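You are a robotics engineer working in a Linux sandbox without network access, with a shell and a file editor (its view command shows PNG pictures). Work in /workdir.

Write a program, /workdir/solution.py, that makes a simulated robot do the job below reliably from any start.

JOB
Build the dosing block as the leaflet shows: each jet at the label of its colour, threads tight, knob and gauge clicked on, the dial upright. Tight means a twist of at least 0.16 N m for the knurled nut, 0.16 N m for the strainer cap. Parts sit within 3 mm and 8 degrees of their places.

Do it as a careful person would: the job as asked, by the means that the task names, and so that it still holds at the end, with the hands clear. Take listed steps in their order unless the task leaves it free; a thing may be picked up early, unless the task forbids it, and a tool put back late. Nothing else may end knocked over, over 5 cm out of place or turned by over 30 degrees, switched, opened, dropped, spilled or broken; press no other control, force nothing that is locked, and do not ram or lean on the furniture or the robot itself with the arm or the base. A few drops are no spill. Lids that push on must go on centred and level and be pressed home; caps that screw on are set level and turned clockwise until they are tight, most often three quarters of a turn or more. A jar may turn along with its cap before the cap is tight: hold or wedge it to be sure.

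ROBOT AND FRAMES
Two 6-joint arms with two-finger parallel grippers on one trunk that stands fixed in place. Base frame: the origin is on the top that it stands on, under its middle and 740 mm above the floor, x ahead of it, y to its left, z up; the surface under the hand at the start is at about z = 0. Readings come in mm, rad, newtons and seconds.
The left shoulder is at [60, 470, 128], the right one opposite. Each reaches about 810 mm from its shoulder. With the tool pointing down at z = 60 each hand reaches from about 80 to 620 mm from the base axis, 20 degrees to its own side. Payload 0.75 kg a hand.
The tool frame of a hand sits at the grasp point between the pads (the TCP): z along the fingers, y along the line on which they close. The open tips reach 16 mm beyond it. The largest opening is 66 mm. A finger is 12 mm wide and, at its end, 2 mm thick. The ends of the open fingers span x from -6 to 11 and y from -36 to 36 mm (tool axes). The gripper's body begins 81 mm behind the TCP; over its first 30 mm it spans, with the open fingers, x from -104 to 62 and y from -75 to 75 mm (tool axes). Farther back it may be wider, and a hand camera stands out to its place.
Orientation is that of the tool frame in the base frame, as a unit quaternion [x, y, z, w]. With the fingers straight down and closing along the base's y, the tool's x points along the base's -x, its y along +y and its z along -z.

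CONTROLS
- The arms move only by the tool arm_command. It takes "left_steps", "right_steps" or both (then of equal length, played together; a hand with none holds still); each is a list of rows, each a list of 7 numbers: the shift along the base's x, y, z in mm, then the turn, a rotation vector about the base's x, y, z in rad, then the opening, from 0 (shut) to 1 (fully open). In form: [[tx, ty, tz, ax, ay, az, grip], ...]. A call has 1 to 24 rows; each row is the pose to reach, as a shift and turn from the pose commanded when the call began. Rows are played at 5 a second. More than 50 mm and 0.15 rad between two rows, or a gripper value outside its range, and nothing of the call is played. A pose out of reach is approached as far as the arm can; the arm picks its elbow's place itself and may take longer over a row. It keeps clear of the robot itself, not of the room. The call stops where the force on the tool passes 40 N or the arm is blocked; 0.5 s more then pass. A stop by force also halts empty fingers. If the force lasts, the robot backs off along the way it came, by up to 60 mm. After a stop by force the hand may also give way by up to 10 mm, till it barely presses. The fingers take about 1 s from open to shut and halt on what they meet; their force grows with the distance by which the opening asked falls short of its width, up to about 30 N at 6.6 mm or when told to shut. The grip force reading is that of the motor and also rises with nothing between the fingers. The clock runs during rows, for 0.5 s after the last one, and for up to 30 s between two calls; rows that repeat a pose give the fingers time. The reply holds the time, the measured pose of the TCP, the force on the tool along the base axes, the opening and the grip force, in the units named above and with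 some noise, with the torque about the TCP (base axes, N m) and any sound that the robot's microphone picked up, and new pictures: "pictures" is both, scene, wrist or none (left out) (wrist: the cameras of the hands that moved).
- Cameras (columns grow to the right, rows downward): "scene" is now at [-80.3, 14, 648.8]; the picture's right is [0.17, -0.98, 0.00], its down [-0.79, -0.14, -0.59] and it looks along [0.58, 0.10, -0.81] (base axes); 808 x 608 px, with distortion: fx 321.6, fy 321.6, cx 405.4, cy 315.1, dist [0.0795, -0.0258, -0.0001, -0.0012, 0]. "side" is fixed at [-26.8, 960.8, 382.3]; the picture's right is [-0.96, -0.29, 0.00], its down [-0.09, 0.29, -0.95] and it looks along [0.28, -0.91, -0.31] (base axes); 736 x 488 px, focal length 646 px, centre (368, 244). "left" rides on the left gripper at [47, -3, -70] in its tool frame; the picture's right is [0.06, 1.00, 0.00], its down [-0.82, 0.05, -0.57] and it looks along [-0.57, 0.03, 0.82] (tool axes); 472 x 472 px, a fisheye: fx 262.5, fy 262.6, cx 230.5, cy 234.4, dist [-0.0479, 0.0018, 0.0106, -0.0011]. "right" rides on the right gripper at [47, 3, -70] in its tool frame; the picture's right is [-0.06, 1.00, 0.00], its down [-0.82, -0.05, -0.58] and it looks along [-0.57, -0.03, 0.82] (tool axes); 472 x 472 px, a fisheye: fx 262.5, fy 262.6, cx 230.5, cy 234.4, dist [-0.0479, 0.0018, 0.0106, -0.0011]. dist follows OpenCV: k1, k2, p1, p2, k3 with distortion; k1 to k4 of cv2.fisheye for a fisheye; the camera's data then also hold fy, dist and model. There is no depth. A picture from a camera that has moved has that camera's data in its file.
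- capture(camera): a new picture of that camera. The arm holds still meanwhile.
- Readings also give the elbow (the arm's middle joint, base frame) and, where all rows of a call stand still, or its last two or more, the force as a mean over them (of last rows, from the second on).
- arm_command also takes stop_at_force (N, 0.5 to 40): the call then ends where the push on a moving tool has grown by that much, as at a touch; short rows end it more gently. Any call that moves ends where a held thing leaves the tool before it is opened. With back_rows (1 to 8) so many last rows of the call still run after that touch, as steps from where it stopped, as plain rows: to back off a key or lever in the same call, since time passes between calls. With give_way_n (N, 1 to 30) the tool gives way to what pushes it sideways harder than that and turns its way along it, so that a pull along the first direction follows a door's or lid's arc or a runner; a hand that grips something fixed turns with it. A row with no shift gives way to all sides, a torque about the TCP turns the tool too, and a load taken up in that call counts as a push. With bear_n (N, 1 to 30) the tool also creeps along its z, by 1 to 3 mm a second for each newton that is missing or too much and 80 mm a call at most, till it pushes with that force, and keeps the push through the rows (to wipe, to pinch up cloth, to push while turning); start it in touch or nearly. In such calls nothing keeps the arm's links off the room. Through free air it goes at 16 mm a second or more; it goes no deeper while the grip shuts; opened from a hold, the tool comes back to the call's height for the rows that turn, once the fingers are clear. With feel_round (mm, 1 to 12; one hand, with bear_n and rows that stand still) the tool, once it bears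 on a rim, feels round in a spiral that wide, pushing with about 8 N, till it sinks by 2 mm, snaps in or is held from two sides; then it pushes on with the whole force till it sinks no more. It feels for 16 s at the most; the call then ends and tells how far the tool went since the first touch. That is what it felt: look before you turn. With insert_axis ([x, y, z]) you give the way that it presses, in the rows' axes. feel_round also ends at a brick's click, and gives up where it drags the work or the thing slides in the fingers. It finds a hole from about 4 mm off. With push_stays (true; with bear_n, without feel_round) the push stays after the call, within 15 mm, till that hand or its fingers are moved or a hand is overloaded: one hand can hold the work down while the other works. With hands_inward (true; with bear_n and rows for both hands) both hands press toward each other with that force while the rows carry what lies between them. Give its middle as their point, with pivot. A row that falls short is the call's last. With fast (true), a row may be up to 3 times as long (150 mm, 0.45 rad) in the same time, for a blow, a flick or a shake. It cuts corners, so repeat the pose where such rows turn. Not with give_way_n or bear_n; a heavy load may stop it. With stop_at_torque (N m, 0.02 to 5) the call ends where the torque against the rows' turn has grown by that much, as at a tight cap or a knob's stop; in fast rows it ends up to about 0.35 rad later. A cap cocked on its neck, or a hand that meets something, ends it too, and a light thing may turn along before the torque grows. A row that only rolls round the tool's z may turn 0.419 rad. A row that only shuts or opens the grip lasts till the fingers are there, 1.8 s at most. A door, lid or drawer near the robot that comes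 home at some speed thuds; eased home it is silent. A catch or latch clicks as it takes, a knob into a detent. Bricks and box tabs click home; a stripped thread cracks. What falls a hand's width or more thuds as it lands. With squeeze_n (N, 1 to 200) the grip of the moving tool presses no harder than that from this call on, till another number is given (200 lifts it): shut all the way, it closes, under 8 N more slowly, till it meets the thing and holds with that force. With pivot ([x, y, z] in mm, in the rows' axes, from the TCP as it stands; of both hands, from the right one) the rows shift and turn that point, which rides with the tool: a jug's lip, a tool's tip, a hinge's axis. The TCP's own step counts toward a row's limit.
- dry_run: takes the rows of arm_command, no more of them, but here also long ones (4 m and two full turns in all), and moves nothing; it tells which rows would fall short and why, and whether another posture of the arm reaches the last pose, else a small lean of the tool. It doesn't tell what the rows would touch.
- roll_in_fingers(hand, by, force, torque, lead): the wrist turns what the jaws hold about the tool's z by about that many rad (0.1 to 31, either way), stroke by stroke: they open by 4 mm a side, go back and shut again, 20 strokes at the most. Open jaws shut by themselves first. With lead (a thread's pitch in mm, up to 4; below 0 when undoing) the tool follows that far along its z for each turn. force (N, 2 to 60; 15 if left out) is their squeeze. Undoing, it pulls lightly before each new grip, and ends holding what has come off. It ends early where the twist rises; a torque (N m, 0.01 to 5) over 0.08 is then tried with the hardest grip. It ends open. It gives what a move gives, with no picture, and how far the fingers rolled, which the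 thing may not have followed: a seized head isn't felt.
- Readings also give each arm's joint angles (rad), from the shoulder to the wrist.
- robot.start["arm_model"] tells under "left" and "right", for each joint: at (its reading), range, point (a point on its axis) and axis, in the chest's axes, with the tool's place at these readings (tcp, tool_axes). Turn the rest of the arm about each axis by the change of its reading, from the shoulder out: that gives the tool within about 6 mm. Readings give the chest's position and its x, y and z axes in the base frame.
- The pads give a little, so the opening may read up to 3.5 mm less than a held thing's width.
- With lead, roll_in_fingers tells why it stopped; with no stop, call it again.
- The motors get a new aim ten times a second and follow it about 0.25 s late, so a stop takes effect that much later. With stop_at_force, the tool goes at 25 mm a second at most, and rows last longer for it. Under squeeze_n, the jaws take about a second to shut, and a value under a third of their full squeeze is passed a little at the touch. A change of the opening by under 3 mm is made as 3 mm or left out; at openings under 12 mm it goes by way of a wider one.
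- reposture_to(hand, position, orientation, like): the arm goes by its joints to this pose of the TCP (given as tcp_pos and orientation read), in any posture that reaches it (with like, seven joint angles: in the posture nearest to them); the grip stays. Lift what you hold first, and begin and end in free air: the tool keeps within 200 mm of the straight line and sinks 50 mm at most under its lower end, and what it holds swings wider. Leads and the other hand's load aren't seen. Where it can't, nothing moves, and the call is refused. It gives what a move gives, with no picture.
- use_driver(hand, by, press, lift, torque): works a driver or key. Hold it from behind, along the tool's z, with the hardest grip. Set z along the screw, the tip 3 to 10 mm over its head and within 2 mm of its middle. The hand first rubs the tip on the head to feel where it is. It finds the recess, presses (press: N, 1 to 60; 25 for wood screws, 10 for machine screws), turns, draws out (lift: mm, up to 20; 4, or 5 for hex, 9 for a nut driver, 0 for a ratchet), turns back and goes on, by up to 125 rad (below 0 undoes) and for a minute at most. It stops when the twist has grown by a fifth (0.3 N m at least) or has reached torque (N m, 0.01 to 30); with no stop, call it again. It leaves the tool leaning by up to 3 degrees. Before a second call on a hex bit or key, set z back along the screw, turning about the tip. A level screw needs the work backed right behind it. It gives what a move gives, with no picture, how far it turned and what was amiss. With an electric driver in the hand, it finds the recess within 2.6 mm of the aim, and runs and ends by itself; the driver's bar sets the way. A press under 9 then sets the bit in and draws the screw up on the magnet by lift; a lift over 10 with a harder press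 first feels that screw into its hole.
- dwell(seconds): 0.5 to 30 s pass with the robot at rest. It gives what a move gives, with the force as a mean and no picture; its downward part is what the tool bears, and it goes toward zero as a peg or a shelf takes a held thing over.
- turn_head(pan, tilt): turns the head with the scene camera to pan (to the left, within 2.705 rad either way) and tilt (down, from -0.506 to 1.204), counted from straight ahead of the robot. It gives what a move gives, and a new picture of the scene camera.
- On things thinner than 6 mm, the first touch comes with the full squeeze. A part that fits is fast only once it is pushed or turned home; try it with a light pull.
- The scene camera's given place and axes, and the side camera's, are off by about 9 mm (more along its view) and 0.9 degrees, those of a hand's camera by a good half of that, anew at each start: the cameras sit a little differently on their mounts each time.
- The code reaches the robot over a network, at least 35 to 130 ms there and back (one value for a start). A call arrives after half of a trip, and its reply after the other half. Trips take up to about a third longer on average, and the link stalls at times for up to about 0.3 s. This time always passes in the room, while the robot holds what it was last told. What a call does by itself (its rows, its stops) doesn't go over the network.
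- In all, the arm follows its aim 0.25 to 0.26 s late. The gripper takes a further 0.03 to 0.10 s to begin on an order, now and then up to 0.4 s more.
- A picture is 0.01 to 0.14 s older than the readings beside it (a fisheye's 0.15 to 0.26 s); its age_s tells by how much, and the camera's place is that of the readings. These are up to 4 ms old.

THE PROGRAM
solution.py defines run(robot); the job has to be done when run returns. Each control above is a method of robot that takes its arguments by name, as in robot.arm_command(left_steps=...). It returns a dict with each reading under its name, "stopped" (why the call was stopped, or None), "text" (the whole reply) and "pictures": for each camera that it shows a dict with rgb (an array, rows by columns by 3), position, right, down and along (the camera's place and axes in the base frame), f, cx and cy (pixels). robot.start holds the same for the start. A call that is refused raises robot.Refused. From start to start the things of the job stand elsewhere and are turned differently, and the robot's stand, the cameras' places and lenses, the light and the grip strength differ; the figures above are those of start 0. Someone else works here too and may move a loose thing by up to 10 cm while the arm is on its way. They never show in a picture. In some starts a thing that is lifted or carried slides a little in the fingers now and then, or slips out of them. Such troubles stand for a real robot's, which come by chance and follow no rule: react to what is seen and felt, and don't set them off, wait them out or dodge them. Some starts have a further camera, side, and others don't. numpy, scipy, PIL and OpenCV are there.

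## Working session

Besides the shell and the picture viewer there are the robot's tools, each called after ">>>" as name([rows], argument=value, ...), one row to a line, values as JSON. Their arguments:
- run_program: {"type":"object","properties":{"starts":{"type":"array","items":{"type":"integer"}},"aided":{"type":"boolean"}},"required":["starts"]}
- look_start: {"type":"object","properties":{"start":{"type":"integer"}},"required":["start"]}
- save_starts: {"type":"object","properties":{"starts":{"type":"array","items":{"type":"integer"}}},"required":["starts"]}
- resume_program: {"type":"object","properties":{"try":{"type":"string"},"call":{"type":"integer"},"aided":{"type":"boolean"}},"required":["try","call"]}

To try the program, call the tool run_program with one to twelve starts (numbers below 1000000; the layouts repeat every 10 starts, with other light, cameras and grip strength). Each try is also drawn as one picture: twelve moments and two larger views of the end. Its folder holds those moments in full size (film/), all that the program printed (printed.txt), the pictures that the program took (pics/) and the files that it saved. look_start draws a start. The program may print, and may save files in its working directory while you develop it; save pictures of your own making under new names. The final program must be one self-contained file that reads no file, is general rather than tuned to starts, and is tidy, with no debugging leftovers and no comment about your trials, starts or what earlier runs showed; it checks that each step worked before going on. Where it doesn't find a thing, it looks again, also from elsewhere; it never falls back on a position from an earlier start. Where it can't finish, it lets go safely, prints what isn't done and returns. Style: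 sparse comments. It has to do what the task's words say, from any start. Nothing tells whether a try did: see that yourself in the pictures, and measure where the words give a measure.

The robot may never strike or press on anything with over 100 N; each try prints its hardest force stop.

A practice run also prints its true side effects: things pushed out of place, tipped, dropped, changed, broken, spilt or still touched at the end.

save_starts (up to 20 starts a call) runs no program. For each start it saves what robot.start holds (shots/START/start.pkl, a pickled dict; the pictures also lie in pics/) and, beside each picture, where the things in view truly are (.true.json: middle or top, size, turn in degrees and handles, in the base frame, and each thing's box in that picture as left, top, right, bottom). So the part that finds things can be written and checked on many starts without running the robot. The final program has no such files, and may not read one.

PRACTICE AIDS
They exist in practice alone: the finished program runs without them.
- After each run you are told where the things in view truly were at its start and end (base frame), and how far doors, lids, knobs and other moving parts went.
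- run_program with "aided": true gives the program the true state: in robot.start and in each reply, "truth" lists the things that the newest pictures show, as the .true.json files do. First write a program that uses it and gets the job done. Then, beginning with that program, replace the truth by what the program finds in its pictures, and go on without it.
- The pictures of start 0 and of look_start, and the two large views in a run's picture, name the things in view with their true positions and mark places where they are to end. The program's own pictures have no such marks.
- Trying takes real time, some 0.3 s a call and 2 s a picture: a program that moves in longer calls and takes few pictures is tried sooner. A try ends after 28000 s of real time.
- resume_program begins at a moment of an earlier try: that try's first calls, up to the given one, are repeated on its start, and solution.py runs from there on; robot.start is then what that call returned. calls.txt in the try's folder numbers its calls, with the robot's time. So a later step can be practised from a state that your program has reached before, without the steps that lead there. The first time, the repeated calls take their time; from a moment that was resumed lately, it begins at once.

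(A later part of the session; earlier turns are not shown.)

View /tmp/a.png

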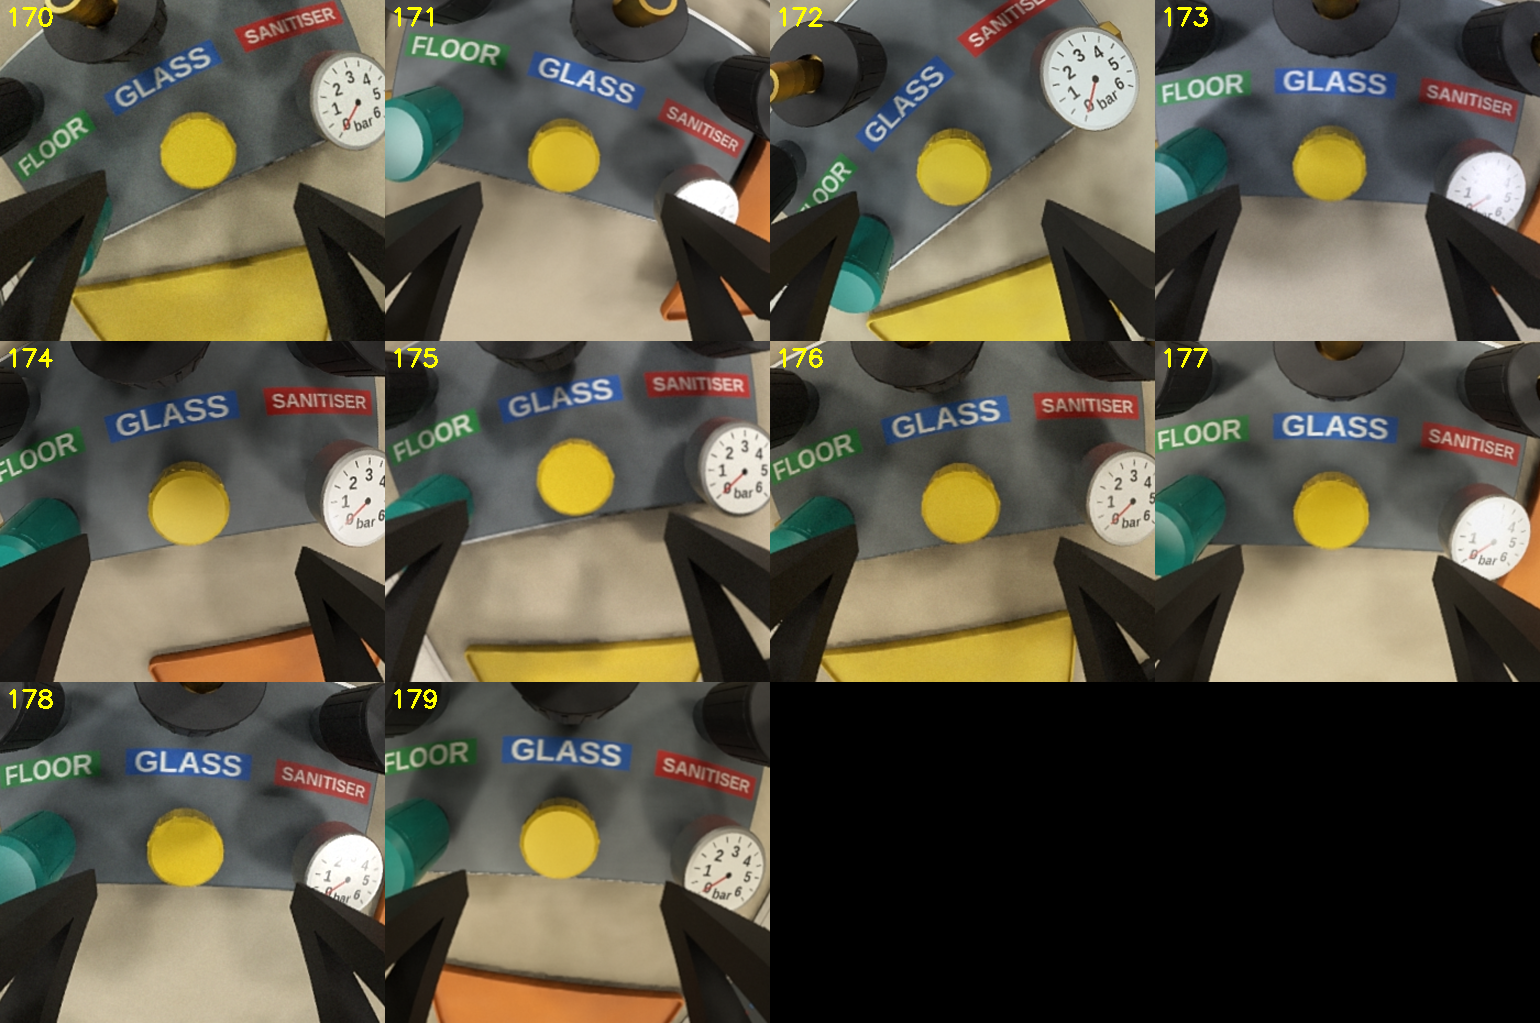

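```bash
cd /workdir/dev; grep -n "does not come down" *.py; sed -n 1,5p ../runs/036_start175/calls.txt; wc -l ../runs/036_start175/calls.txt; ls ../runs/036_start175/pics | grep png | tr '\n' ' '
```

```text
final_36.py:1423:            raise Trouble(f"the {self.load.kind.name} does not come down on the table")
lib.py:1432:            raise Trouble(f"the {self.load.kind.name} does not come down on the table")
p4_job.py:408:            raise Trouble(f"the {self.load.kind.name} does not come down on the table")
1 1.8 s arm_command
2 3.0 s arm_command
3 6.7 s arm_command
4 7.8 s arm_command
5 10.8 s arm_command
1519 ../runs/036_start175/calls.txt
000_left.png 000_right.png 000_scene.png 000_side.png 005_left.png 007_left.png 010_left.png 013_left.png 015_left.png 018_left.png 021_left.png 025_left.png 029_left.png 032_left.png 034_left.png 037_left.png 043_right.png 045_right.png 048_right.png 051_right.png 053_right.png 056_right.png 059_right.png 063_right.png 067_right.png 069_right.png 072_right.png 074_right.png 080_left.png 094_left.png 098_left.png 1008_right.png 1027_left.png 1032_left.png 1045_left.png 1064_left.png 1071_left.png 1082_left.png 1102_left.png 1106_left.png 1113_left.png 1125_left.png 117_left.png 1213_left.png 121_left.png 1235_left.png 1239_left.png 1245_left.png 1256_left.png 1280_left.png 1292_left.png 1295_left.png 1314_left.png 1321_right.png 1335_right.png 134_left.png 1353_left.png 1363_left.png 1366_left.png 137_left.png 1451_left.png 1457_right.png 1471_right.png 1492_left.png 1495_left.png 1507_left.png 1510_left.png 1541_left.png 1545_left.png 1558_left.png 1561_left.png 1587_left.png 158_left.png 163_left.png 175_left.png 178_left.png 200_left.png 204_left.png 217_left.png 220_left.png 248_left.png 253_left.png 256_left.png 262_left.png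 278_left.png 302_left.png 305_left.png 318_left.png 321_left.png 343_left.png 347_left.png 359_left.png 362_left.png 379_left.png 383_left.png 388_left.png 402_left.png 405_left.png 430_left.png 434_left.png 446_left.png 449_left.png 471_left.png 475_left.png 488_left.png 491_left.png 508_left.png 513_right.png 527_right.png 547_left.png 558_left.png 561_left.png 675_left.png 681_right.png 695_right.png 715_left.png 727_left.png 730_left.png 831_left.png 838_right.png 850_right.png 878_left.png 890_left.png 893_left.png 990_left.png 996_right.png 
```

```bash
cd /workdir/dev; cat p4_job.py
```

```text
# ---------------------------------------------------------------- the bench

TABLE = 2.0


def hand_points(gap):
    """Points on the outside of the fingers and of the hand's body, in the tool's frame."""
    fingers = [finger_hull(gap, side, np.arange(0, 61, 6)) for side in (1, -1)]
    boxes = (((40, 62), (-18, 18), -72), ((-104, -40), (-25, 25), -85), ((-40, 40), (-75, 75), -81))
    faces = [[[x, y, z] for x in np.linspace(*xs, 5) for y in np.linspace(*ys, 7)] for xs, ys, z in boxes]
    return np.concatenate(fingers), np.concatenate(faces)


def distance_to(points, pose, layers):
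    local = pose.inv()(points)
    across = np.linalg.norm(local[..., :2], axis=-1)
    return np.min([np.hypot((across - radius).clip(0), np.maximum(bottom - local[..., 2], local[..., 2] - top).clip(0))
                   for radius, bottom, top in layers], 0)


def count_near(points, thing):
    return sum(apart(point, thing.middle) < 14 for point in points)


def clutter(view, points):
    """How sharply the picture's colour changes at these points: a tray's rim or an unknown thing."""
    around = points[..., None, :] + 1.2 * np.array([EX, -EX, EY, -EY])
    colours = view.colours(around)
    change = abs(colours[..., ::2, :] - colours[..., 1::2, :]).sum((-1, -2)) / (colours.sum(-1).mean(-1) + 60)
    return change * view.sees(around).all(-1)


class Bench:
    """What is where."""

    def __init__(self, block, arms):
        self.block = block
        bases = [(Pose(arm.chain.shoulder * [1, 1, 0]), [(108, 0, 100)]) for arm in arms]
        self.robot_parts = [*bases, (Pose(), [(60, 0, 700)])]
        self.loose, self.done, self.views = [], [], []
        self.misses = []  # where the fingers failed to grip
        self.hints = []   # kinds, and where one of them was lost

    @property
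    def fitted(self):
        return [Thing(step.kind, self.block.pose * pose) for step, pose in self.done]

    def beyond_block(self, point):
        return float(np.max(abs(self.block.pose.inv()(point)[:2]) - [125, 78]))

    def forget(self, thing):
        self.loose = [other for other in self.loose if other is not thing]

    def observe(self, view, centre, half, sought=None):
        """Notes the loose things that the picture shows. The sought kind may lie anyhow, also on the block."""
        def on_table(point):
            return (point[0] > 0 and abs(point[1]) < 620 and self.beyond_block(point) > 0
                    and apart(point, view.pose.p) < 1.5 * view.pose.p[2]
                    and all(distance_to(point, *part) > 0 for part in self.robot_parts))

        def on_block(point):
            return self.beyond_block(point) <= -10 and all(apart(point, thing.middle) > 20 for thing in self.fitted)

        found = [thing for kind in KINDS for thing in detect(view, kind, centre, half, TABLE, on_table, kind is sought)]
        if sought:
            found += [thing for thing in detect(view, sought, centre, half, self.block.pose(DECK * EZ)[2], on_block, True)
                      if thing.score > 0.7 or sought is not NUT]
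        fresh = []
        for thing in sorted(found, key=lambda thing: -thing.merit):
            def distinct(other):
                return apart(other.middle, thing.middle) > 0.8 * (other.kind.radius + thing.kind.radius)

            if all(map(distinct, fresh)) and count_near(self.misses, thing) < 3:
                fresh.append(thing)
                self.loose = [*filter(distinct, self.loose), thing]
        say(" observed", [(t.kind.name, *t.middle.round().astype(int).tolist(), round(t.score, 2), round(t.pose.tilt, 1)) for t in fresh])  #D
        return fresh

    def match_block(self, view, held=()):
        """The block's pose as the picture shows it, or None if it is not about where it was."""
        sharp, close, options = view.scale(self.block.pose(DECK * EZ)), (3, 3, 3, 0.01, 0.01, 0.02), []
        for wide in ([], [((10, 10, 1, 0.003, 0.003, 0.08), (14, 12, 9, 7, 5))]):
            block = copy.copy(self.block)
            for spread, reaches in [*wide, (close, (4, 3, 2, 1.5)), (close, (2, 1.5, 1.5))]:
                match = align(view, block.outline(view, [*self.fitted, *held]), view.pose.p * [1, 1, 0] + DECK * EZ,
                              spread, [max(1.5, mm * sharp) for mm in reaches])
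                block.pose = match.motion * block.pose
            say("block", match.score, match.seen, block.pose.minus(self.block.pose) * [1, 1, 1, 57.3, 57.3, 57.3], view.pose.p[2])  #D
            remember(block=block.pose)  #D
            if match.score > 0.62:
                options.append((-match.score, block.pose))
            if match.score > 0.78:
                break
        return cheapest(options)[1]

    def see_block(self, view, held=()):
        """Refines the block's pose. Tells whether the picture shows it there."""
        pose = self.match_block(view, held)
        self.block.pose = pose or self.block.pose
        return pose is not None

    def clearance(self, tool, gap, but=None):
        """The least distance between the hand and anything known."""
        fingers, body = map(tool, hand_points(gap))
        points = np.r_[fingers, body]
        solids = [(thing.pose, thing.kind.layers) for thing in self.loose + self.fitted
                  if thing is not but and norm(thing.pose.p - tool.p) < 220]
        solids += [(self.block.pose * pose, layers) for pose, layers in BOSSES] + self.robot_parts
        block = np.linalg.norm((abs(self.block.pose.inv()(points)) - [113, 67, DECK]).clip(0), axis=1)
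        return min(body[:, 2].min() - 8, block.min(), *(distance_to(points, *solid).min() for solid in solids))

    def in_the_way(self, thing, tool):
        """Another loose thing on which the fingers would land, or None."""
        fingers = tool(hand_points(thing.kind.width + 14)[0])
        return next((other for other in self.loose
                     if other is not thing and distance_to(fingers, other.pose, other.kind.layers).min() < 1), None)

    def clear_above(self, tool, gap):
        while self.clearance(tool, gap) < 10 and tool.p[2] < CRUISE:
            tool = tool.up(8)
        return tool

    def free_spots(self, near):
        """Bare, flat places on the table, the best first."""
        points = grid(np.array([250.0, near[1], 1]), 220, 2.5)
        disc = cv2.getStructuringElement(cv2.MORPH_ELLIPSE, (29, 29))
        rough = np.min([cv2.dilate(cv2.blur(np.where(view.sees(points), clutter(view, points), 1), (2, 2)), disc)
                        for view in self.views], 0)
        options = []
        for point, roughness in zip(points[::5, ::5].reshape(-1, 3), rough[::5, ::5].ravel()):
            room = min(self.beyond_block(point) + 15, norm(point) - 75, 470 - point[0],
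                       *(apart(thing.middle, point) - thing.kind.radius for thing in self.loose),
                       *(apart(miss, point) + 15 for miss in self.misses))
            if room > 45 and roughness < 0.3:
                options.append((20 * max(roughness, 0.05) + apart(point, near) / 400 - min(room, 75) / 30, point))
        spots = []
        for cost, point in sorted(options, key=lambda option: option[0]):
            if all(apart(point, spot) > 30 for _, spot in spots):
                spots.append((cost, point))
        return spots


# ---------------------------------------------------------------- picking up and putting down

# How a part may have moved in the fingers: aside, down, and by a tilt.
SLIDES = ((0, 0, 0), (0, 6, 0), (0, 12, 0), (3.5, 0, 0), (-3.5, 0, 0),
          *((0, 0, sign * tilt) for tilt in (0.17, 0.38, *np.arange(0.6, 2.2, 0.15)) for sign in (1, -1)))


def askew(pose):
    """The tool's lean, or the angle between a held part's axis and the fingers."""
    return np.pi - pose.tilt


def grasps(thing, awkward):
    """Tool poses in which the fingers close on the thing's held layer."""
    kind, tilt = thing.kind, thing.pose.tilt
    if tilt < 0.2:
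        for yaw, lean in itertools.product(SPINS, (0, 0.17, -0.17, 0.35, -0.35) if awkward else (0,)):
            R = rot(yaw * EZ) @ rot(lean * EY) @ DOWN
            tips = kind.tips + (kind.height - 8 - kind.tips) * abs(lean) / 0.45
            yield Pose(thing.pose(tips * EZ) - R @ [0 if kind in (NUT, CAP) else PAD, 0, TIP], R)
        return
    _, bottom, top = kind.layers[kind.held]
    middle = thing.pose((bottom + top) / 2 * EZ)
    for yaw in SPINS[::2] if tilt > 2.9 else bearing(thing.pose.axis) + np.array([0, np.pi]):
        for lean in (0, 0.35, -0.35, 0.55, -0.55, 0.68, -0.68, 0.8, -0.8, 0.9, -0.9):
            R = rot(yaw * EZ) @ rot(lean * EY) @ DOWN
            room = middle[2] - thing.lowest - 2 - (TIP_FRONT - PAD) * abs(np.sin(lean))
            yield Pose(middle - R @ [PAD, 0, TIP - min(8, room / np.cos(lean))], R)


class Hand(Arm):
    """An arm that finds, grips and stands things on the bench."""

    bench = load = None
    liking = 0.0  # the angle of the last joint at which it prefers to look and grip

    def survey(self, turn, reach, sought=None):
        turn *= -np.sign(self.chain.shoulder[1])
        self.look_down(self.chain.shoulder + reach * heading(turn), turn + self.liking, sought)

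    def look_down(self, point, yaw, sought=None):
        pose = self.leaned(Pose([point[0], point[1], 190], rot(yaw * EZ) @ DOWN))
        if pose is not None:
            self.open()
            self.travel(pose)
            view = self.look()
            self.bench.views = [*self.bench.views[-11:], view]
            self.bench.observe(view, view.pose.p * [1, 1, 0], 250, sought)

    def hover(self, thing, R):
        pose = Pose([*thing.middle[:2], max(76, thing.middle[2] + thing.kind.height / 2 + 48)], R)
        return self.leaned(self.bench.clear_above(pose, FULL_GAP))

    def rate(self, thing, tool, view):
        """The cost of a grasp."""
        kind, gap, joints = thing.kind, thing.kind.width + 14, self.solve(tool)
        if joints is None:
            return np.inf
        slant, room = askew(tool.inv() * thing.pose), self.bench.clearance(tool, gap, thing)
        cost = 0.1 * abs(joints[5] - self.liking) + 0.05 * abs(joints[5] - self.joints[5])
        cost += 0.4 * max(0, 9 - room) + 5 * (room < 2)
        if thing.pose.tilt < 0.2:
            cost += 4 * askew(tool)
        elif slant < 0.82 + kind.slack:
            cost += askew(tool) ** 2 + max(0, slant - kind.slack) ** 2
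        else:
            cost += askew(tool) ** 2 + (slant - np.pi / 2) ** 2 + 5
        if 1.2 < thing.pose.tilt < 2.0:
            shut = tool(hand_points(kind.width + 2)[0])
            cost += 8 * (distance_to(shut, thing.pose, kind.layers).min() == 0)
            cost += 9 * askew(tool) * bool(count_near(self.bench.misses, thing))
        if view is not None:
            low = tool(np.concatenate([hand_points(width)[0] for width in np.arange(kind.width + 2, gap + 3, 3)]))
            low = low[low[:, 2] < 17] * [1, 1, 0] + 9 * EZ
            if len(low):
                cost += 4 * np.mean(clutter(view, low) * ~hidden(low, view.pose.p, thing.pose, kind.layers, 2))
        return cost

    def grasp_for(self, thing, view=None, extra=lambda held: 0):
        """The cost and the tool's pose of the best grasp. With a view, it is also tried in a dry run."""
        if self.hover(thing, rot(bearing(thing.middle - self.chain.shoulder) * EZ) @ DOWN) is None:
            return np.inf, None
        options = []
        for awkward in (False, True):
            rated = [(self.rate(thing, tool, view), tool) for tool in grasps(thing, awkward)]
            options = sorted(((cost + extra(tool.inv() * thing.pose), tool) for cost, tool in rated if cost < np.inf),
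                             key=lambda option: option[0])
            if not awkward and thing.pose.tilt < 0.2 and cheapest(rated)[0] > 2:
                continue
            for cost, tool in options[:40 if awkward else 4]:
                if view is None or self.reaches(tool, thing.kind.width + 14):
                    return cost, tool
        return np.inf, None

    def effort(self, thing, relayed=False):
        """The cost of picking the thing up, which is higher if it then has to be put down again."""
        cost, tool = self.grasp_for(thing)
        return cost + 6 * (relayed or not tool or askew(tool) > 0.1 or thing.pose.tilt > 0.2)

    def recognise(self, thing, view):
        """The thing as a close picture shows it, or another of its kind, or None."""
        self.bench.forget(thing)
        seen = min((other for other in self.bench.observe(view, thing.middle, 120, thing.kind) if other.kind is thing.kind),
                   key=lambda other: apart(other.middle, thing.middle), default=None)
        if seen and (seen.pose.tilt < 0.2 or apart(seen.middle, thing.middle) > 14):
            return seen
        same, = settle(view, [Thing(thing.kind, thing.pose)])
        least = seen.score - 0.08 * (seen.pose.axis @ same.pose.axis < -0.8) if seen else 0.52
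        if same.score > least and same.colour_share(view) > 0.25 and same.right_way_round(view):
            self.bench.forget(seen)
            self.bench.loose.append(same)
            return same
        return seen

    def inspect(self, thing, extra=lambda held: 0):
        """Looks at a loose thing from close above. Returns it as seen and its grasp, or None."""
        tool = self.grasp_for(thing)[1]
        for attempt in range(4):
            hover = tool and self.hover(thing, swing(tool.axis, -EZ) @ tool.R)
            if hover is None:
                break
            if attempt and apart(thing.middle, self.pose.p) < 14 and (attempt > 2 or abs(tool.minus(self.pose)[5]) < 0.6):
                return thing, tool
            self.open()
            self.travel(hover, hover.p[2] if apart(hover.p, self.pose.p) < 15 else CRUISE)
            view = self.look()
            thing = self.recognise(thing, view)
            if thing is None:
                break
            thing.refine(view, self.bench.loose)
            tool = self.grasp_for(thing, view, extra)[1]
            say("seen", thing.kind.name, thing.pose.p, thing.pose.tilt * 57.3, thing.score, bearing(thing.pose.R[:, 0]) * 57.3)  #D
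            remember(things=[(thing.kind.name, thing.pose)])  #D
        say("inspect failed", thing is None)  #D
        return None

    def pick(self, thing, tool):
        """Grips and lifts the thing."""
        kind = thing.kind
        self.set_gap(kind.width + (8 if count_near(self.bench.misses, thing) % 2 else 14))
        if askew(tool) > 0.2:
            self.travel(tool.up(kind.radius + 20), tool.p[2] + 80)
            before = thing.middle
            thing.fit(self.look(), (2, 2, 1, 0.02, 0.02, 0.05), (3, 2, 1.5, 1))
            say("leaned look", thing.score, thing.middle - before, askew(tool.inv() * thing.pose) * 57.3)  #D
            remember(things=[(kind.name, thing.pose)])  #D
            tool = Pose(tool.p + (thing.middle - before) * (thing.score > 0.5), tool.R)
        self.approach(tool, np.array([PAD, 0, TIP]))
< truncated lines 293-552 >
...middle)
                found = hand.grasp_for(thing)[1] and self.use(hand).inspect(thing, awkwardness)
                if other := found and self.bench.in_the_way(*found):
                    say("in the way", other.kind.name)  #D
                    found = hand.inspect(other) or hand.inspect(found[0], awkwardness)
                if found:
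                    return hand.pick(*found)
                if thing.merit > 0.7:
                    self.bench.hints.append((step.kind, thing.middle))
        raise Trouble(f"no {step.kind.name} is to be found within reach")

    def fetch(self, fitter, step):
        """Gets the step's part upright into the fitter's fingers."""
        for handed in range(7):
            for hand in self.hands:
                if hand is fitter and hand.load and hand.load.kind is step.kind and askew(hand.load.pose) < 0.2:
                    return
                if hand.load:
                    hand.put_down(fitter)
            self.take(fitter, step, handed)
        raise Trouble(f"the {step.kind.name} cannot be gripped upright")

    # ------------------------------------------------------------ fitting

    def tool_for(self, step, held, height, spin):
        """The tool's pose with the part's foot at that height over its place."""
        tops = [pose(done.kind.height * EZ) for done, pose in self.bench.done if done.site is step.site]
        middle = (tops[-1] + step.site) / 2 if tops and not step.fastening else step.site
        return self.block.pose * Pose([middle[0], middle[1], height], rot(spin * EZ)) * held.inv()

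    def spin_for(self, hand, step, held):
        """The cost and the angle of the part's turn with which the camera sees the block best."""
        options = []
        for spin in [0.0] if step.kind is GAUGE else SPINS:
            tool = self.tool_for(step, held, step.seat, spin)
            joints = hand.solve(tool, STRAIGHT)
            if joints is not None:
                eye = self.block.pose.inv()(tool(hand.mount.p))
                cost = norm(eye[:2] * [0.6, 1]) / 40 + max(0, abs(joints[5]) - 2.2)
                cost += 0.4 * max(0, 6 - self.bench.clearance(tool.up(3), step.kind.width + 10))
                options.append((cost + (step.fastening == "screw") * max(0, joints[5] - 0.8), spin))
        return cheapest(options)

    def fitter_for(self, step):
        point = self.block.pose([*step.site[:2], step.seat + step.kind.tips + TIP])
        for elbow, hand in itertools.product((TAUT, STRAIGHT), self.hands):
            if hand.solve(Pose(point, rot(bearing(point - hand.chain.shoulder) * EZ) @ DOWN), elbow) is not None:
                return hand
        raise Trouble("the block is out of reach")

    def foot(self, hand):
        """The height of the held part's foot on the block."""
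        return self.block.pose.inv()(hand.pose(hand.load.pose.p))[2]

    def hover_for(self, hand, step):
        """The angle of the held part's turn, and the tool's pose with the part over its place."""
        spin = self.spin_for(hand, step, hand.load.pose)[1]
        if spin is None:
            hand.put_down(hand)
            raise Trouble(f"the {step.kind.name} has to be gripped another way")
        return spin, self.tool_for(step, hand.load.pose, step.clear + 22, spin)

    def insert(self, hand, step):
        """Sets the held part into its place, and keeps hold of it."""
        spin, hover = self.hover_for(hand, step)
        hand.travel(hover.up(max(0, CRUISE - hover.p[2])))
        if not self.bench.match_block(hand.look(), [hand.carried]):
            self.find_block_again(hand)
            spin, hover = self.hover_for(hand, step)
        hand.travel(hover)
        view = hand.see_load()
        held = hand.load.pose
        if hand.load.score < 0.45 or askew(held) > 0.2:
            hand.put_down(hand)
            raise Trouble(f"the {step.kind.name} has shifted in the fingers")
        if not self.bench.see_block(view, [hand.carried]):
            self.find_block_again(hand)
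            raise Trouble("the block has been moved")
        touched = hand.approach(self.tool_for(step, held, step.clear + 3, spin), held.p)
        for height, stride in ((step.entry + 2, 6), (step.entry - 3, 1.5), (step.rest - 6, 3.5)):
            touched = touched or hand.lower(self.tool_for(step, held, height, spin), held.p, stride=stride)
        say("foot", self.block.pose.inv()(hand.pose(held.p)) - [*step.site[:2], step.rest], touched, "drag", hand.drag)  #D
        if touched and hand.holds() and min(step.rest + 3.5, step.entry - 7.5) < self.foot(hand) < step.entry + 4:
            hand.play(np.zeros((4, 6)), bear_n=8, feel_round=3)
            say("felt", self.foot(hand) - step.rest, hand.reply["text"][:200])  #D
        if not touched or not hand.holds() or self.foot(hand) > step.rest + 3.5:
            raise Trouble(f"the {step.kind.name} did not go into its place")

    def stroke(self, hand, turned, twists):
        """Turns the held part on by one stroke of the wrist. Tells whether it became tight."""
        while hand.joints[5] > 0.2 - WRIST_END:
            angle, free = min(0.9, hand.joints[5] + WRIST_END), np.median(twists)
            late = turned + WRIST_END - hand.joints[5] + angle > THREAD
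            feed = -LEAD * angle / (2 * np.pi) + np.clip(0.15 * (hand.force[2] - (2.0 if turned else 5.0)), -0.6, 0.6)
            reply = hand.roll(angle, np.r_[feed * EZ, 0, 0, 0], 0.06 if late else 0.14, stop_at_torque=0.14)
            say(" turn", turned + WRIST_END - hand.joints[5], hand.twist, hand.force, self.foot(hand), hand.pose.axis[:2] * 57.3)  #D
            twists.append(hand.twist)
            nudges = 6 * bool(reply["stopped"])
            while (nudges > 0 or hand.twist > free + 0.1) and hand.joints[5] > -0.25 - WRIST_END:
                before, nudges = hand.twist, nudges - 1
                hand.roll(0.025 if before < free + TIGHT else 0.005)
                say(" nudge", hand.joints[5], hand.twist, hand.force, self.foot(hand))  #D
                if min(before, hand.twist) > free + TIGHT:
                    say("tight", before, hand.twist, free, "turned", turned + WRIST_END - hand.joints[5], "foot", self.foot(hand))  #D
                    return True
        return False

    def screw(self, hand, step, turned):
        """Turns the part tight, stroke by stroke. A stroke that jams too early is taken back."""
        hand.relax()
        twists, part = [], hand.carried.pose
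        start = place = Pose(part(step.kind.tips * EZ) + TIP * EZ, self.block.pose.R @ DOWN)
        for _ in range(9):
            hand.set_gap(step.kind.width + 17)
            hand.unwind(WRIST_END, place)
            twists.append(max(0.03, abs(hand.twist)))
            hand.load.pose = hand.pose.inv() * Pose(place(TIP * EZ) - step.kind.tips * EZ, part.R)
            hand.set_gap(0)
            if not hand.holds():
                break
            hand.bear(2.0 if turned else 5.0)
            tight = self.stroke(hand, turned, twists)
            angle = WRIST_END - hand.joints[5]
            if tight and turned + angle > THREAD:
                hand.roll(-0.06)
                return
            if tight:
                say("JAM", turned, angle)  #D
                hand.roll(-angle, np.r_[LEAD * angle / (2 * np.pi) * EZ, 0, 0, 0])
            else:
                turned += angle
            place = Pose(start.p + np.clip(hand.pose.p - start.p, [-1.5, -1.5, -7], [1.5, 1.5, 0]), start.R)
        if not hand.shift(np.r_[15 * EZ, 0, 0, 0], 2, stop_at_force=10)["stopped"]:
            raise Trouble(f"the {step.kind.name} does not take on its thread")
        print(f"the {step.kind.name} is on its thread, but did not get tight as it should")

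    def press(self, hand, step):
        """Pushes down till the part snaps in, but not much deeper than that takes."""
        start = hand.pose.p[2]
        for _ in range(30):
            if hand.snapped or hand.force[2] > 35 or hand.pose.p[2] < start - step.travel - 3:
                break
            hand.play([[0, 0, -1.5, 0, 0, 0]])
            say(" press", hand.force, hand.pose.p[2] - start, hand.sounds)  #D

    def click(self, hand, step):
        """Pushes the part home: in the grip, and with the shut fingertips if it still has not clicked."""
        self.press(hand, step)
        hand.release()
        for _ in range(3):
            if not hand.snapped:
                hand.set_gap(0)
                top = self.block.pose([*step.site[:2], step.rest + step.kind.height])
                tool = Pose(top - hand.pose.R @ [PAD, 0, TIP], hand.pose.R)
                if hand.approach(tool.up(4), np.zeros(3)) or hand.lower(tool.up(-6), np.zeros(3), stride=1.5):
                    self.press(hand, step)
                hand.relax()
                hand.move(hand.pose.up(35), 12)

    def seen_in_place(self, hand, step):
        """The part's pose on the block, and whether that is its place. The pose is None if it does not show."""
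        seat, pose, points = step.place, None, []
        below = [thing for thing in self.bench.fitted
                 if thing.kind is not step.kind or apart(thing.middle, self.block.pose(step.site)) > 20]
        hand.open()
        for turn in (0, 1.2, -2.4):
            if turn:
                hand.travel(hand.leaned(Pose(hand.pose.p, rot(turn * EZ) @ hand.pose.R)) or hand.pose, hand.pose.p[2] + 20)
            view = hand.look()
            if not self.bench.see_block(view, [Thing(step.kind, self.block.pose * seat)]) and turn:
                self.find_block_again(hand)
                view = hand.look()
            thing = Thing(step.kind, self.block.pose * seat)
            thing.fit(view, (1.5, 1.5, 3, 0.03, 0.03, 1e-4), (3, 2, 1.5, 1, 0.7), below)
            say("PLACED", step.kind.name, thing.score, (self.block.pose.inv() * thing.pose).minus(seat) * [1, 1, 1, 57.3, 57.3, 57.3])  #D
            remember(things=[(step.kind.name, thing.pose)])  #D
            if thing.score > 0.5:
                pose = self.block.pose.inv() * thing.pose
                points.append(pose.p)
                pose.p = np.median(points, 0)
                if apart(pose.p, seat.p) < 3 and -3 < pose.p[2] - seat.p[2] < 3.7 and pose.tilt < 0.13 and (
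                        step.fastening or thing.right_way_round(view)):
                    return pose, True
        return pose, False

    def misplaced(self, step, pose):
        """Notes where to look for a part that does not sit rightly."""
        self.bench.hints.append((step.kind, self.block.pose(step.site)))
        if pose is not None:
            self.bench.loose.append(Thing(step.kind, self.block.pose * pose, 1.0))
        return Trouble(f"the {step.kind.name} does not sit rightly in its place")

    def tighten(self, hand, step):
        """Screws the part on, and goes on with that if the pictures show it out of its place."""
        for again in range(3):
            self.screw(hand, step, THREAD * bool(again))
            self.bench.done.append((step, step.place))
            hand.release()
            pose, placed = self.seen_in_place(hand, step)
            if placed or pose is None or again == 2:
                break
            self.bench.done.pop()
            part = self.block.pose * Pose([*step.site[:2], pose.p[2]])
            hand.set_gap(step.kind.width + 17)
            hand.approach(Pose(part((step.kind.tips + TIP) * EZ), swing(hand.pose.axis, -EZ) @ hand.pose.R), np.zeros(3))
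            hand.load = Thing(step.kind, hand.pose.inv() * part)
        if not placed:
            print(f"the pictures do not confirm the {step.kind.name}'s place")

    def clip_on(self, hand, step):
        """Clicks the part on. If it then sits wrongly, it counts as loose, to be taken off and set anew."""
        self.bench.done.append((step, step.place))
        self.click(hand, step)
        pose, placed = self.seen_in_place(hand, step)
        placed = placed and (step.kind is not GAUGE or abs(bearing(pose.R[:, 0])) < 0.11)
        if not placed and (pose is not None or not hand.snapped):
            self.bench.done.pop()
            raise self.misplaced(step, pose)
        if not placed:
            print(f"the pictures do not confirm the {step.kind.name}'s place")
        if not hand.snapped:
            print(f"the {step.kind.name} was pressed home, but no click was heard")

    def leave(self, hand, step):
        """Lets go of a part that sits loosely, and checks it."""
        hand.release()
        pose, placed = self.seen_in_place(hand, step)
        if not placed:
            raise self.misplaced(step, pose)
        self.bench.done.append((step, pose))

    def fit_next(self, attempt):
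        for step in self.remaining[:1]:
            hand = self.fitter_for(step)
            for other in self.hands:
                other.liking = 1.5 * np.sin(2.2 * attempt)
            if hand.load and attempt % 2 == 0:
                hand.put_down(hand)
            if attempt % 4 == 2:
                self.find_block_again(self.use(hand))
            self.fetch(hand, step)
            hand.sounds = ""
            self.insert(self.use(hand), step)
            checkpoint(self)  #D
            {"screw": self.tighten, "click": self.clip_on, None: self.leave}[step.fastening](hand, step)

    def recover(self):
        """Gets the hands clear of the work, with what they still hold."""
        for hand in self.hands:
            if hand.load:
                hand.set_gap(0)
                if not hand.holds():
                    self.bench.hints.append((hand.load.kind, hand.pose.p))
                    hand.load = None
            if not hand.load and hand.grip == 0:
                hand.set_gap(hand.gap + 12)
            hand.rise(CRUISE)

    def persist(self, action, tries):
        for attempt in range(tries):
            try:
                if attempt:
                    self.recover()
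                return action(attempt)
            except Exception as trouble:
                if not isinstance(trouble, Trouble): print(traceback.format_exc())  #D
                print(f"attempt {attempt + 1}: {trouble}")
            if any(hand.stretched for hand in self.hands):
                break
        raise Trouble("gave up")

    def withdraw(self, _):
        self.recover()
        for hand in self.hands:
            if hand.load:
                self.use(hand).put_down(hand)
        for hand in self.hands:
            hand.park()

    def work(self):
        try:
            self.persist(self.prepare, 4)
            while self.remaining:
                checkpoint(self)  #D
                self.persist(self.fit_next, 12)
        except Trouble:
            print("not done:", ", ".join(step.kind.name for step in self.remaining) if self.bench else "everything")
        try:
            self.persist(self.withdraw, 4)
        except Trouble:
            print("the hands could not be withdrawn")


def run(robot):
    Job(robot).work()
```

```bash
cd /workdir/dev; sed -n 292,470p p4_job.py; python - <<'E'
import cv2, numpy as np
d='/workdir/runs/036_start175/pics/'
fs=['996_right','1008_right','1027_left','1032_left','1045_left','1064_left','1071_left','1082_left','1102_left','1106_left','1113_left','1125_left']
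t=[]
for f in fs:
    im=cv2.resize(cv2.imread(d+f+'.png'),(380,380)); cv2.putText(im,f,(5,25),0,0.7,(0,255,255),2); t.append(im)
cv2.imwrite('/tmp/a.png',np.vstack([np.hstack(t[i:i+4]) for i in range(0,12,4)]))
E
```

```text
        self.approach(tool, np.array([PAD, 0, TIP]))
        self.relax()
        self.bench.forget(thing)
        held = self.pose.inv() * thing.pose
        short = self.pose.p[2] - tool.p[2]
        if short < 5:
            self.set_gap(0)
        say("gripped", self.gap, held.p, "short", short)  #D
        if short >= 5 or not -4.5 < self.gap - kind.width < 2.5:
            self.bench.misses.append(thing.middle)
            self.bench.hints.append((kind, thing.middle))
            self.bench.loose.append(thing)
            raise Trouble(f"the fingers missed the {kind.name}")
        self.load = Thing(kind, Pose([held.p[0], 0, held.p[2]], swing(held.axis, unit(held.axis * [1, 0, 1])) @ held.R))
        self.move(self.pose.up(45), 12)

    @property
    def carried(self):
        return Thing(self.load.kind, self.pose * self.load.pose, 1.0)

    def holds(self):
        return self.load is not None and self.gap > self.load.kind.width - 5

    def see_load(self):
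        """Refines the held thing's pose in the hand. Returns the picture."""
        view = self.look()
        if not self.holds():
            raise Trouble(f"the {self.load.kind.name} slipped out of the fingers")
        kind, before, in_hand = self.load.kind, self.load.pose, view.at(self.mount)
        radius, bottom, top = kind.layers[kind.held]
        around = in_hand.project(before(np.concatenate([circle(z * EZ, radius + 7).points for z in (bottom - 8, top)])))
        in_hand.free = cv2.fillConvexPoly(view.free.copy(), cv2.convexHull(around.round().astype(np.int32)), 1)
        trials, expected = [], None
        for aside, drop, tilt in SLIDES:
            trial = Thing(kind, about(np.array([PAD, 0, TIP - 5]), np.array([aside, 0, drop, 0, tilt, 0])) * before)
            play = 0.04 if tilt else 0.03 * (kind.height / 40) ** 2
            trial.fit(in_hand, (2, 0.7, 3, 0.01, play, 1e-4), (3, 2.5, 2, 1.5))
            trial.fit(in_hand, (1, 0.5, 1.5, 0.005, play / 2, 1e-4), (1, 0.7, 0.5))
            shown = in_hand.sees(trial.outline(in_hand).points).sum()
            expected = expected or max(shown, 1)
            doubt = 0.06 * (bool(trials) + bool(tilt)) + 0.12 * (abs(tilt) > 0.5)
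            trials.append((doubt - trial.score * min(1, shown / expected), trial))
        self.load = cheapest(trials)[1]
        say("held", [round(t.score, 2) for _, t in trials[:9]], round(max(t.score for _, t in trials[9:]), 2), self.load.pose.p, "moved", self.load.pose.minus(before) * [1, 1, 1, 57.3, 57.3, 57.3], "axis", self.load.pose.axis * 57.3)  #D
        remember(things=[(kind.name, self.pose * self.load.pose)])  #D
        return view

    def release(self):
        """Lets go as widely as there is room, and rises straight."""
        self.relax()
        place, thing = self.pose, self.carried
        self.set_gap(thing.kind.width + max((13, 19, 25), key=lambda extra: min(
            extra / 2, self.bench.clearance(place, thing.kind.width + extra) + 1)))
        self.load = None
        for height, elbow in ((8, TAUT), (22, TAUT), (50, BENT)):
            self.move(place.up(height), 12, elbow)
        return thing

    def can_stand(self):
        return askew(self.load.pose) < 0.9 + self.load.kind.slack

    def resting_poses(self, spot):
        """Poses for the held thing on that spot: standing if the hand can do that, else lying."""
        kind, held = self.load.kind, self.load.pose
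        if self.can_stand():
            R = rot(unit(np.cross(EZ, held.R[2])) * np.clip(askew(held) - 0.55, 0, kind.slack))
        else:
            axis, lean = DOWN @ held.axis, max(kind.leans)
            R = swing(axis, np.sin(lean) * heading(bearing(axis)) + np.cos(lean) * EZ) @ DOWN @ held.R
        things = [Thing(kind, Pose(R=rot(spin * EZ) @ R)) for spin in SPINS]
        return [Pose(spot - thing.middle * [1, 1, 0] - thing.lowest * EZ, thing.pose.R) for thing in things]

    def resting_place(self, taker):
        """Where to put the held thing so that the taker can grip it well."""
        kind, options = self.load.kind, []
        spots = self.bench.free_spots(np.array([200.0, 0, 0]) if taker is not self else (self.pose.p + [200, 0, 0]) / 2)
        for rank, spot in spots:
            here = []
            for goal in self.resting_poses(spot):
                tool = goal * self.load.pose.inv()
                joints = self.solve(tool)
                if joints is not None and self.solve(tool.up(40), TAUT) is not None:
                    room = self.bench.clearance(tool, kind.width + 14)
                    here.append((rank + 0.1 * abs(joints[5]) + 0.4 * max(0, 12 - room) + 9 * (room < 2), goal))
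            if not self.can_stand():
                options += [(cost + taker.grasp_for(Thing(kind, goal))[0], goal) for cost, goal in here[::2]]
            elif here:
                cost, goal = cheapest(here)
                options.append((cost + taker.effort(Thing(kind, Pose(spot))), goal))
            options.sort(key=lambda option: option[0])
            while options and (options[0][0] < rank + 1 or len(options) > 80 or spot is spots[-1][1]):
                cost, goal = options.pop(0)
                if cost < np.inf and self.reaches(goal * self.load.pose.inv(), kind.width + 14):
                    say("spot", goal.p, goal.axis, cost)  #D
                    return goal
        raise Trouble("there is no free place on the table")

    def put_down(self, taker):
        self.rise(CRUISE)
        for _ in range(3):
            goal = self.resting_place(taker)
            self.travel(goal.up(35) * self.load.pose.inv())
            view = self.see_load()
            carried = self.carried
            others = [thing for thing in self.bench.observe(view, goal.p, 60) if apart(thing.middle, goal.p) < 45]
            for thing in others:
                behind = hidden(thing.middle[None], view.pose.p, carried.pose, carried.kind.layers, 4)[0]
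                if behind or thing.kind is carried.kind:
                    self.bench.forget(thing)
            if carried.pose.axis @ goal.axis > 0.98 and not any(thing in self.bench.loose for thing in others):
                break
        held = self.load.pose
        if not self.approach(goal.up(9) * held.inv(), held.p):
            self.lower(goal.up(-9) * held.inv(), held.p, push=2.5, stride=1.5)
        if self.carried.lowest > 14:
            self.bench.misses.append(goal.p)
            raise Trouble(f"the {self.load.kind.name} does not come down on the table")
        thing = self.release()
        self.bench.loose.append(thing)
        say("put down", thing.pose.p, thing.pose.axis * 57.3)  #D


# ---------------------------------------------------------------- the job

WRIST_END, LEAD, THREAD, TIGHT = 2.55, 1.5, 17.0, 0.23
NEAR_VIEWS = ((0.6, 450), (0.8, 290), (0.2, 190), (0.1, 320))  # turn inward and reach, from the shoulder
FAR_VIEWS = ((0.0, 240), (0.0, 450), (0.85, 560), (1.1, 450), (1.3, 330), (1.1, 190))


@dataclass
class Step:
    """A part and its place. Heights are those of its foot, in the block's frame."""
    kind: Kind
    site: np.ndarray
    clear: float       # top of what stands there before it
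    entry: float       # where it would land on a rim if it were off centre
    seat: float
    fastening: str = None
    travel: float = 0.0  # how far fastening takes it down

    @property
    def rest(self):
        return self.seat + self.travel

    @property
    def place(self):
        return Pose([*self.site[:2], self.seat])


def plan(colours):
    rim = PORTS[0][2]
    shoulder = rim + VALVE.height - VALVE.layers[0][2]
    jet_seat = shoulder - JETS["red"].layers[0][2]
    jet_top, pin_top, sieve_seat = jet_seat + JETS["red"].height, SPINDLE[2] + 12, DECK + 5
    sieve_top, tail_top = sieve_seat + STRAINER.height, shoulder + TAIL.height
    return [*(Step(VALVE, port, rim, rim, shoulder - VALVE.height) for port in PORTS),
            *(Step(JETS[colour], port, shoulder, shoulder, jet_seat) for colour, port in zip(colours, PORTS)),
            *(Step(TAIL, port, jet_top, jet_top, shoulder) for port in PORTS),
            *(Step(NUT, port, tail_top, shoulder + TAIL.layers[0][2], rim - 7.6, "screw", 4.8) for port in PORTS),
            Step(STRAINER, STRAINER_PORT, STRAINER_PORT[2], STRAINER_PORT[2], sieve_seat),
            Step(CAP, STRAINER_PORT, sieve_top, sieve_top, STRAINER_PORT[2] - 7.6, "screw", 4.8),
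            Step(GAUGE, SOCKET, SOCKET[2], SOCKET[2], SOCKET[2] - 10.2, "click", 1.6),
            Step(KNOB, SPINDLE, pin_top, pin_top, SPINDLE[2] + 0.3, "click", 1.6)]


class Job:
    def __init__(self, robot):
        self.robot = robot
        self.hands = [Hand(robot, "left"), Hand(robot, "right")]
        self.bench, self.steps = None, []

    @property
    def block(self):
        return self.bench.block

    @property
    def remaining(self):
        return self.steps[len(self.bench.done):]
```

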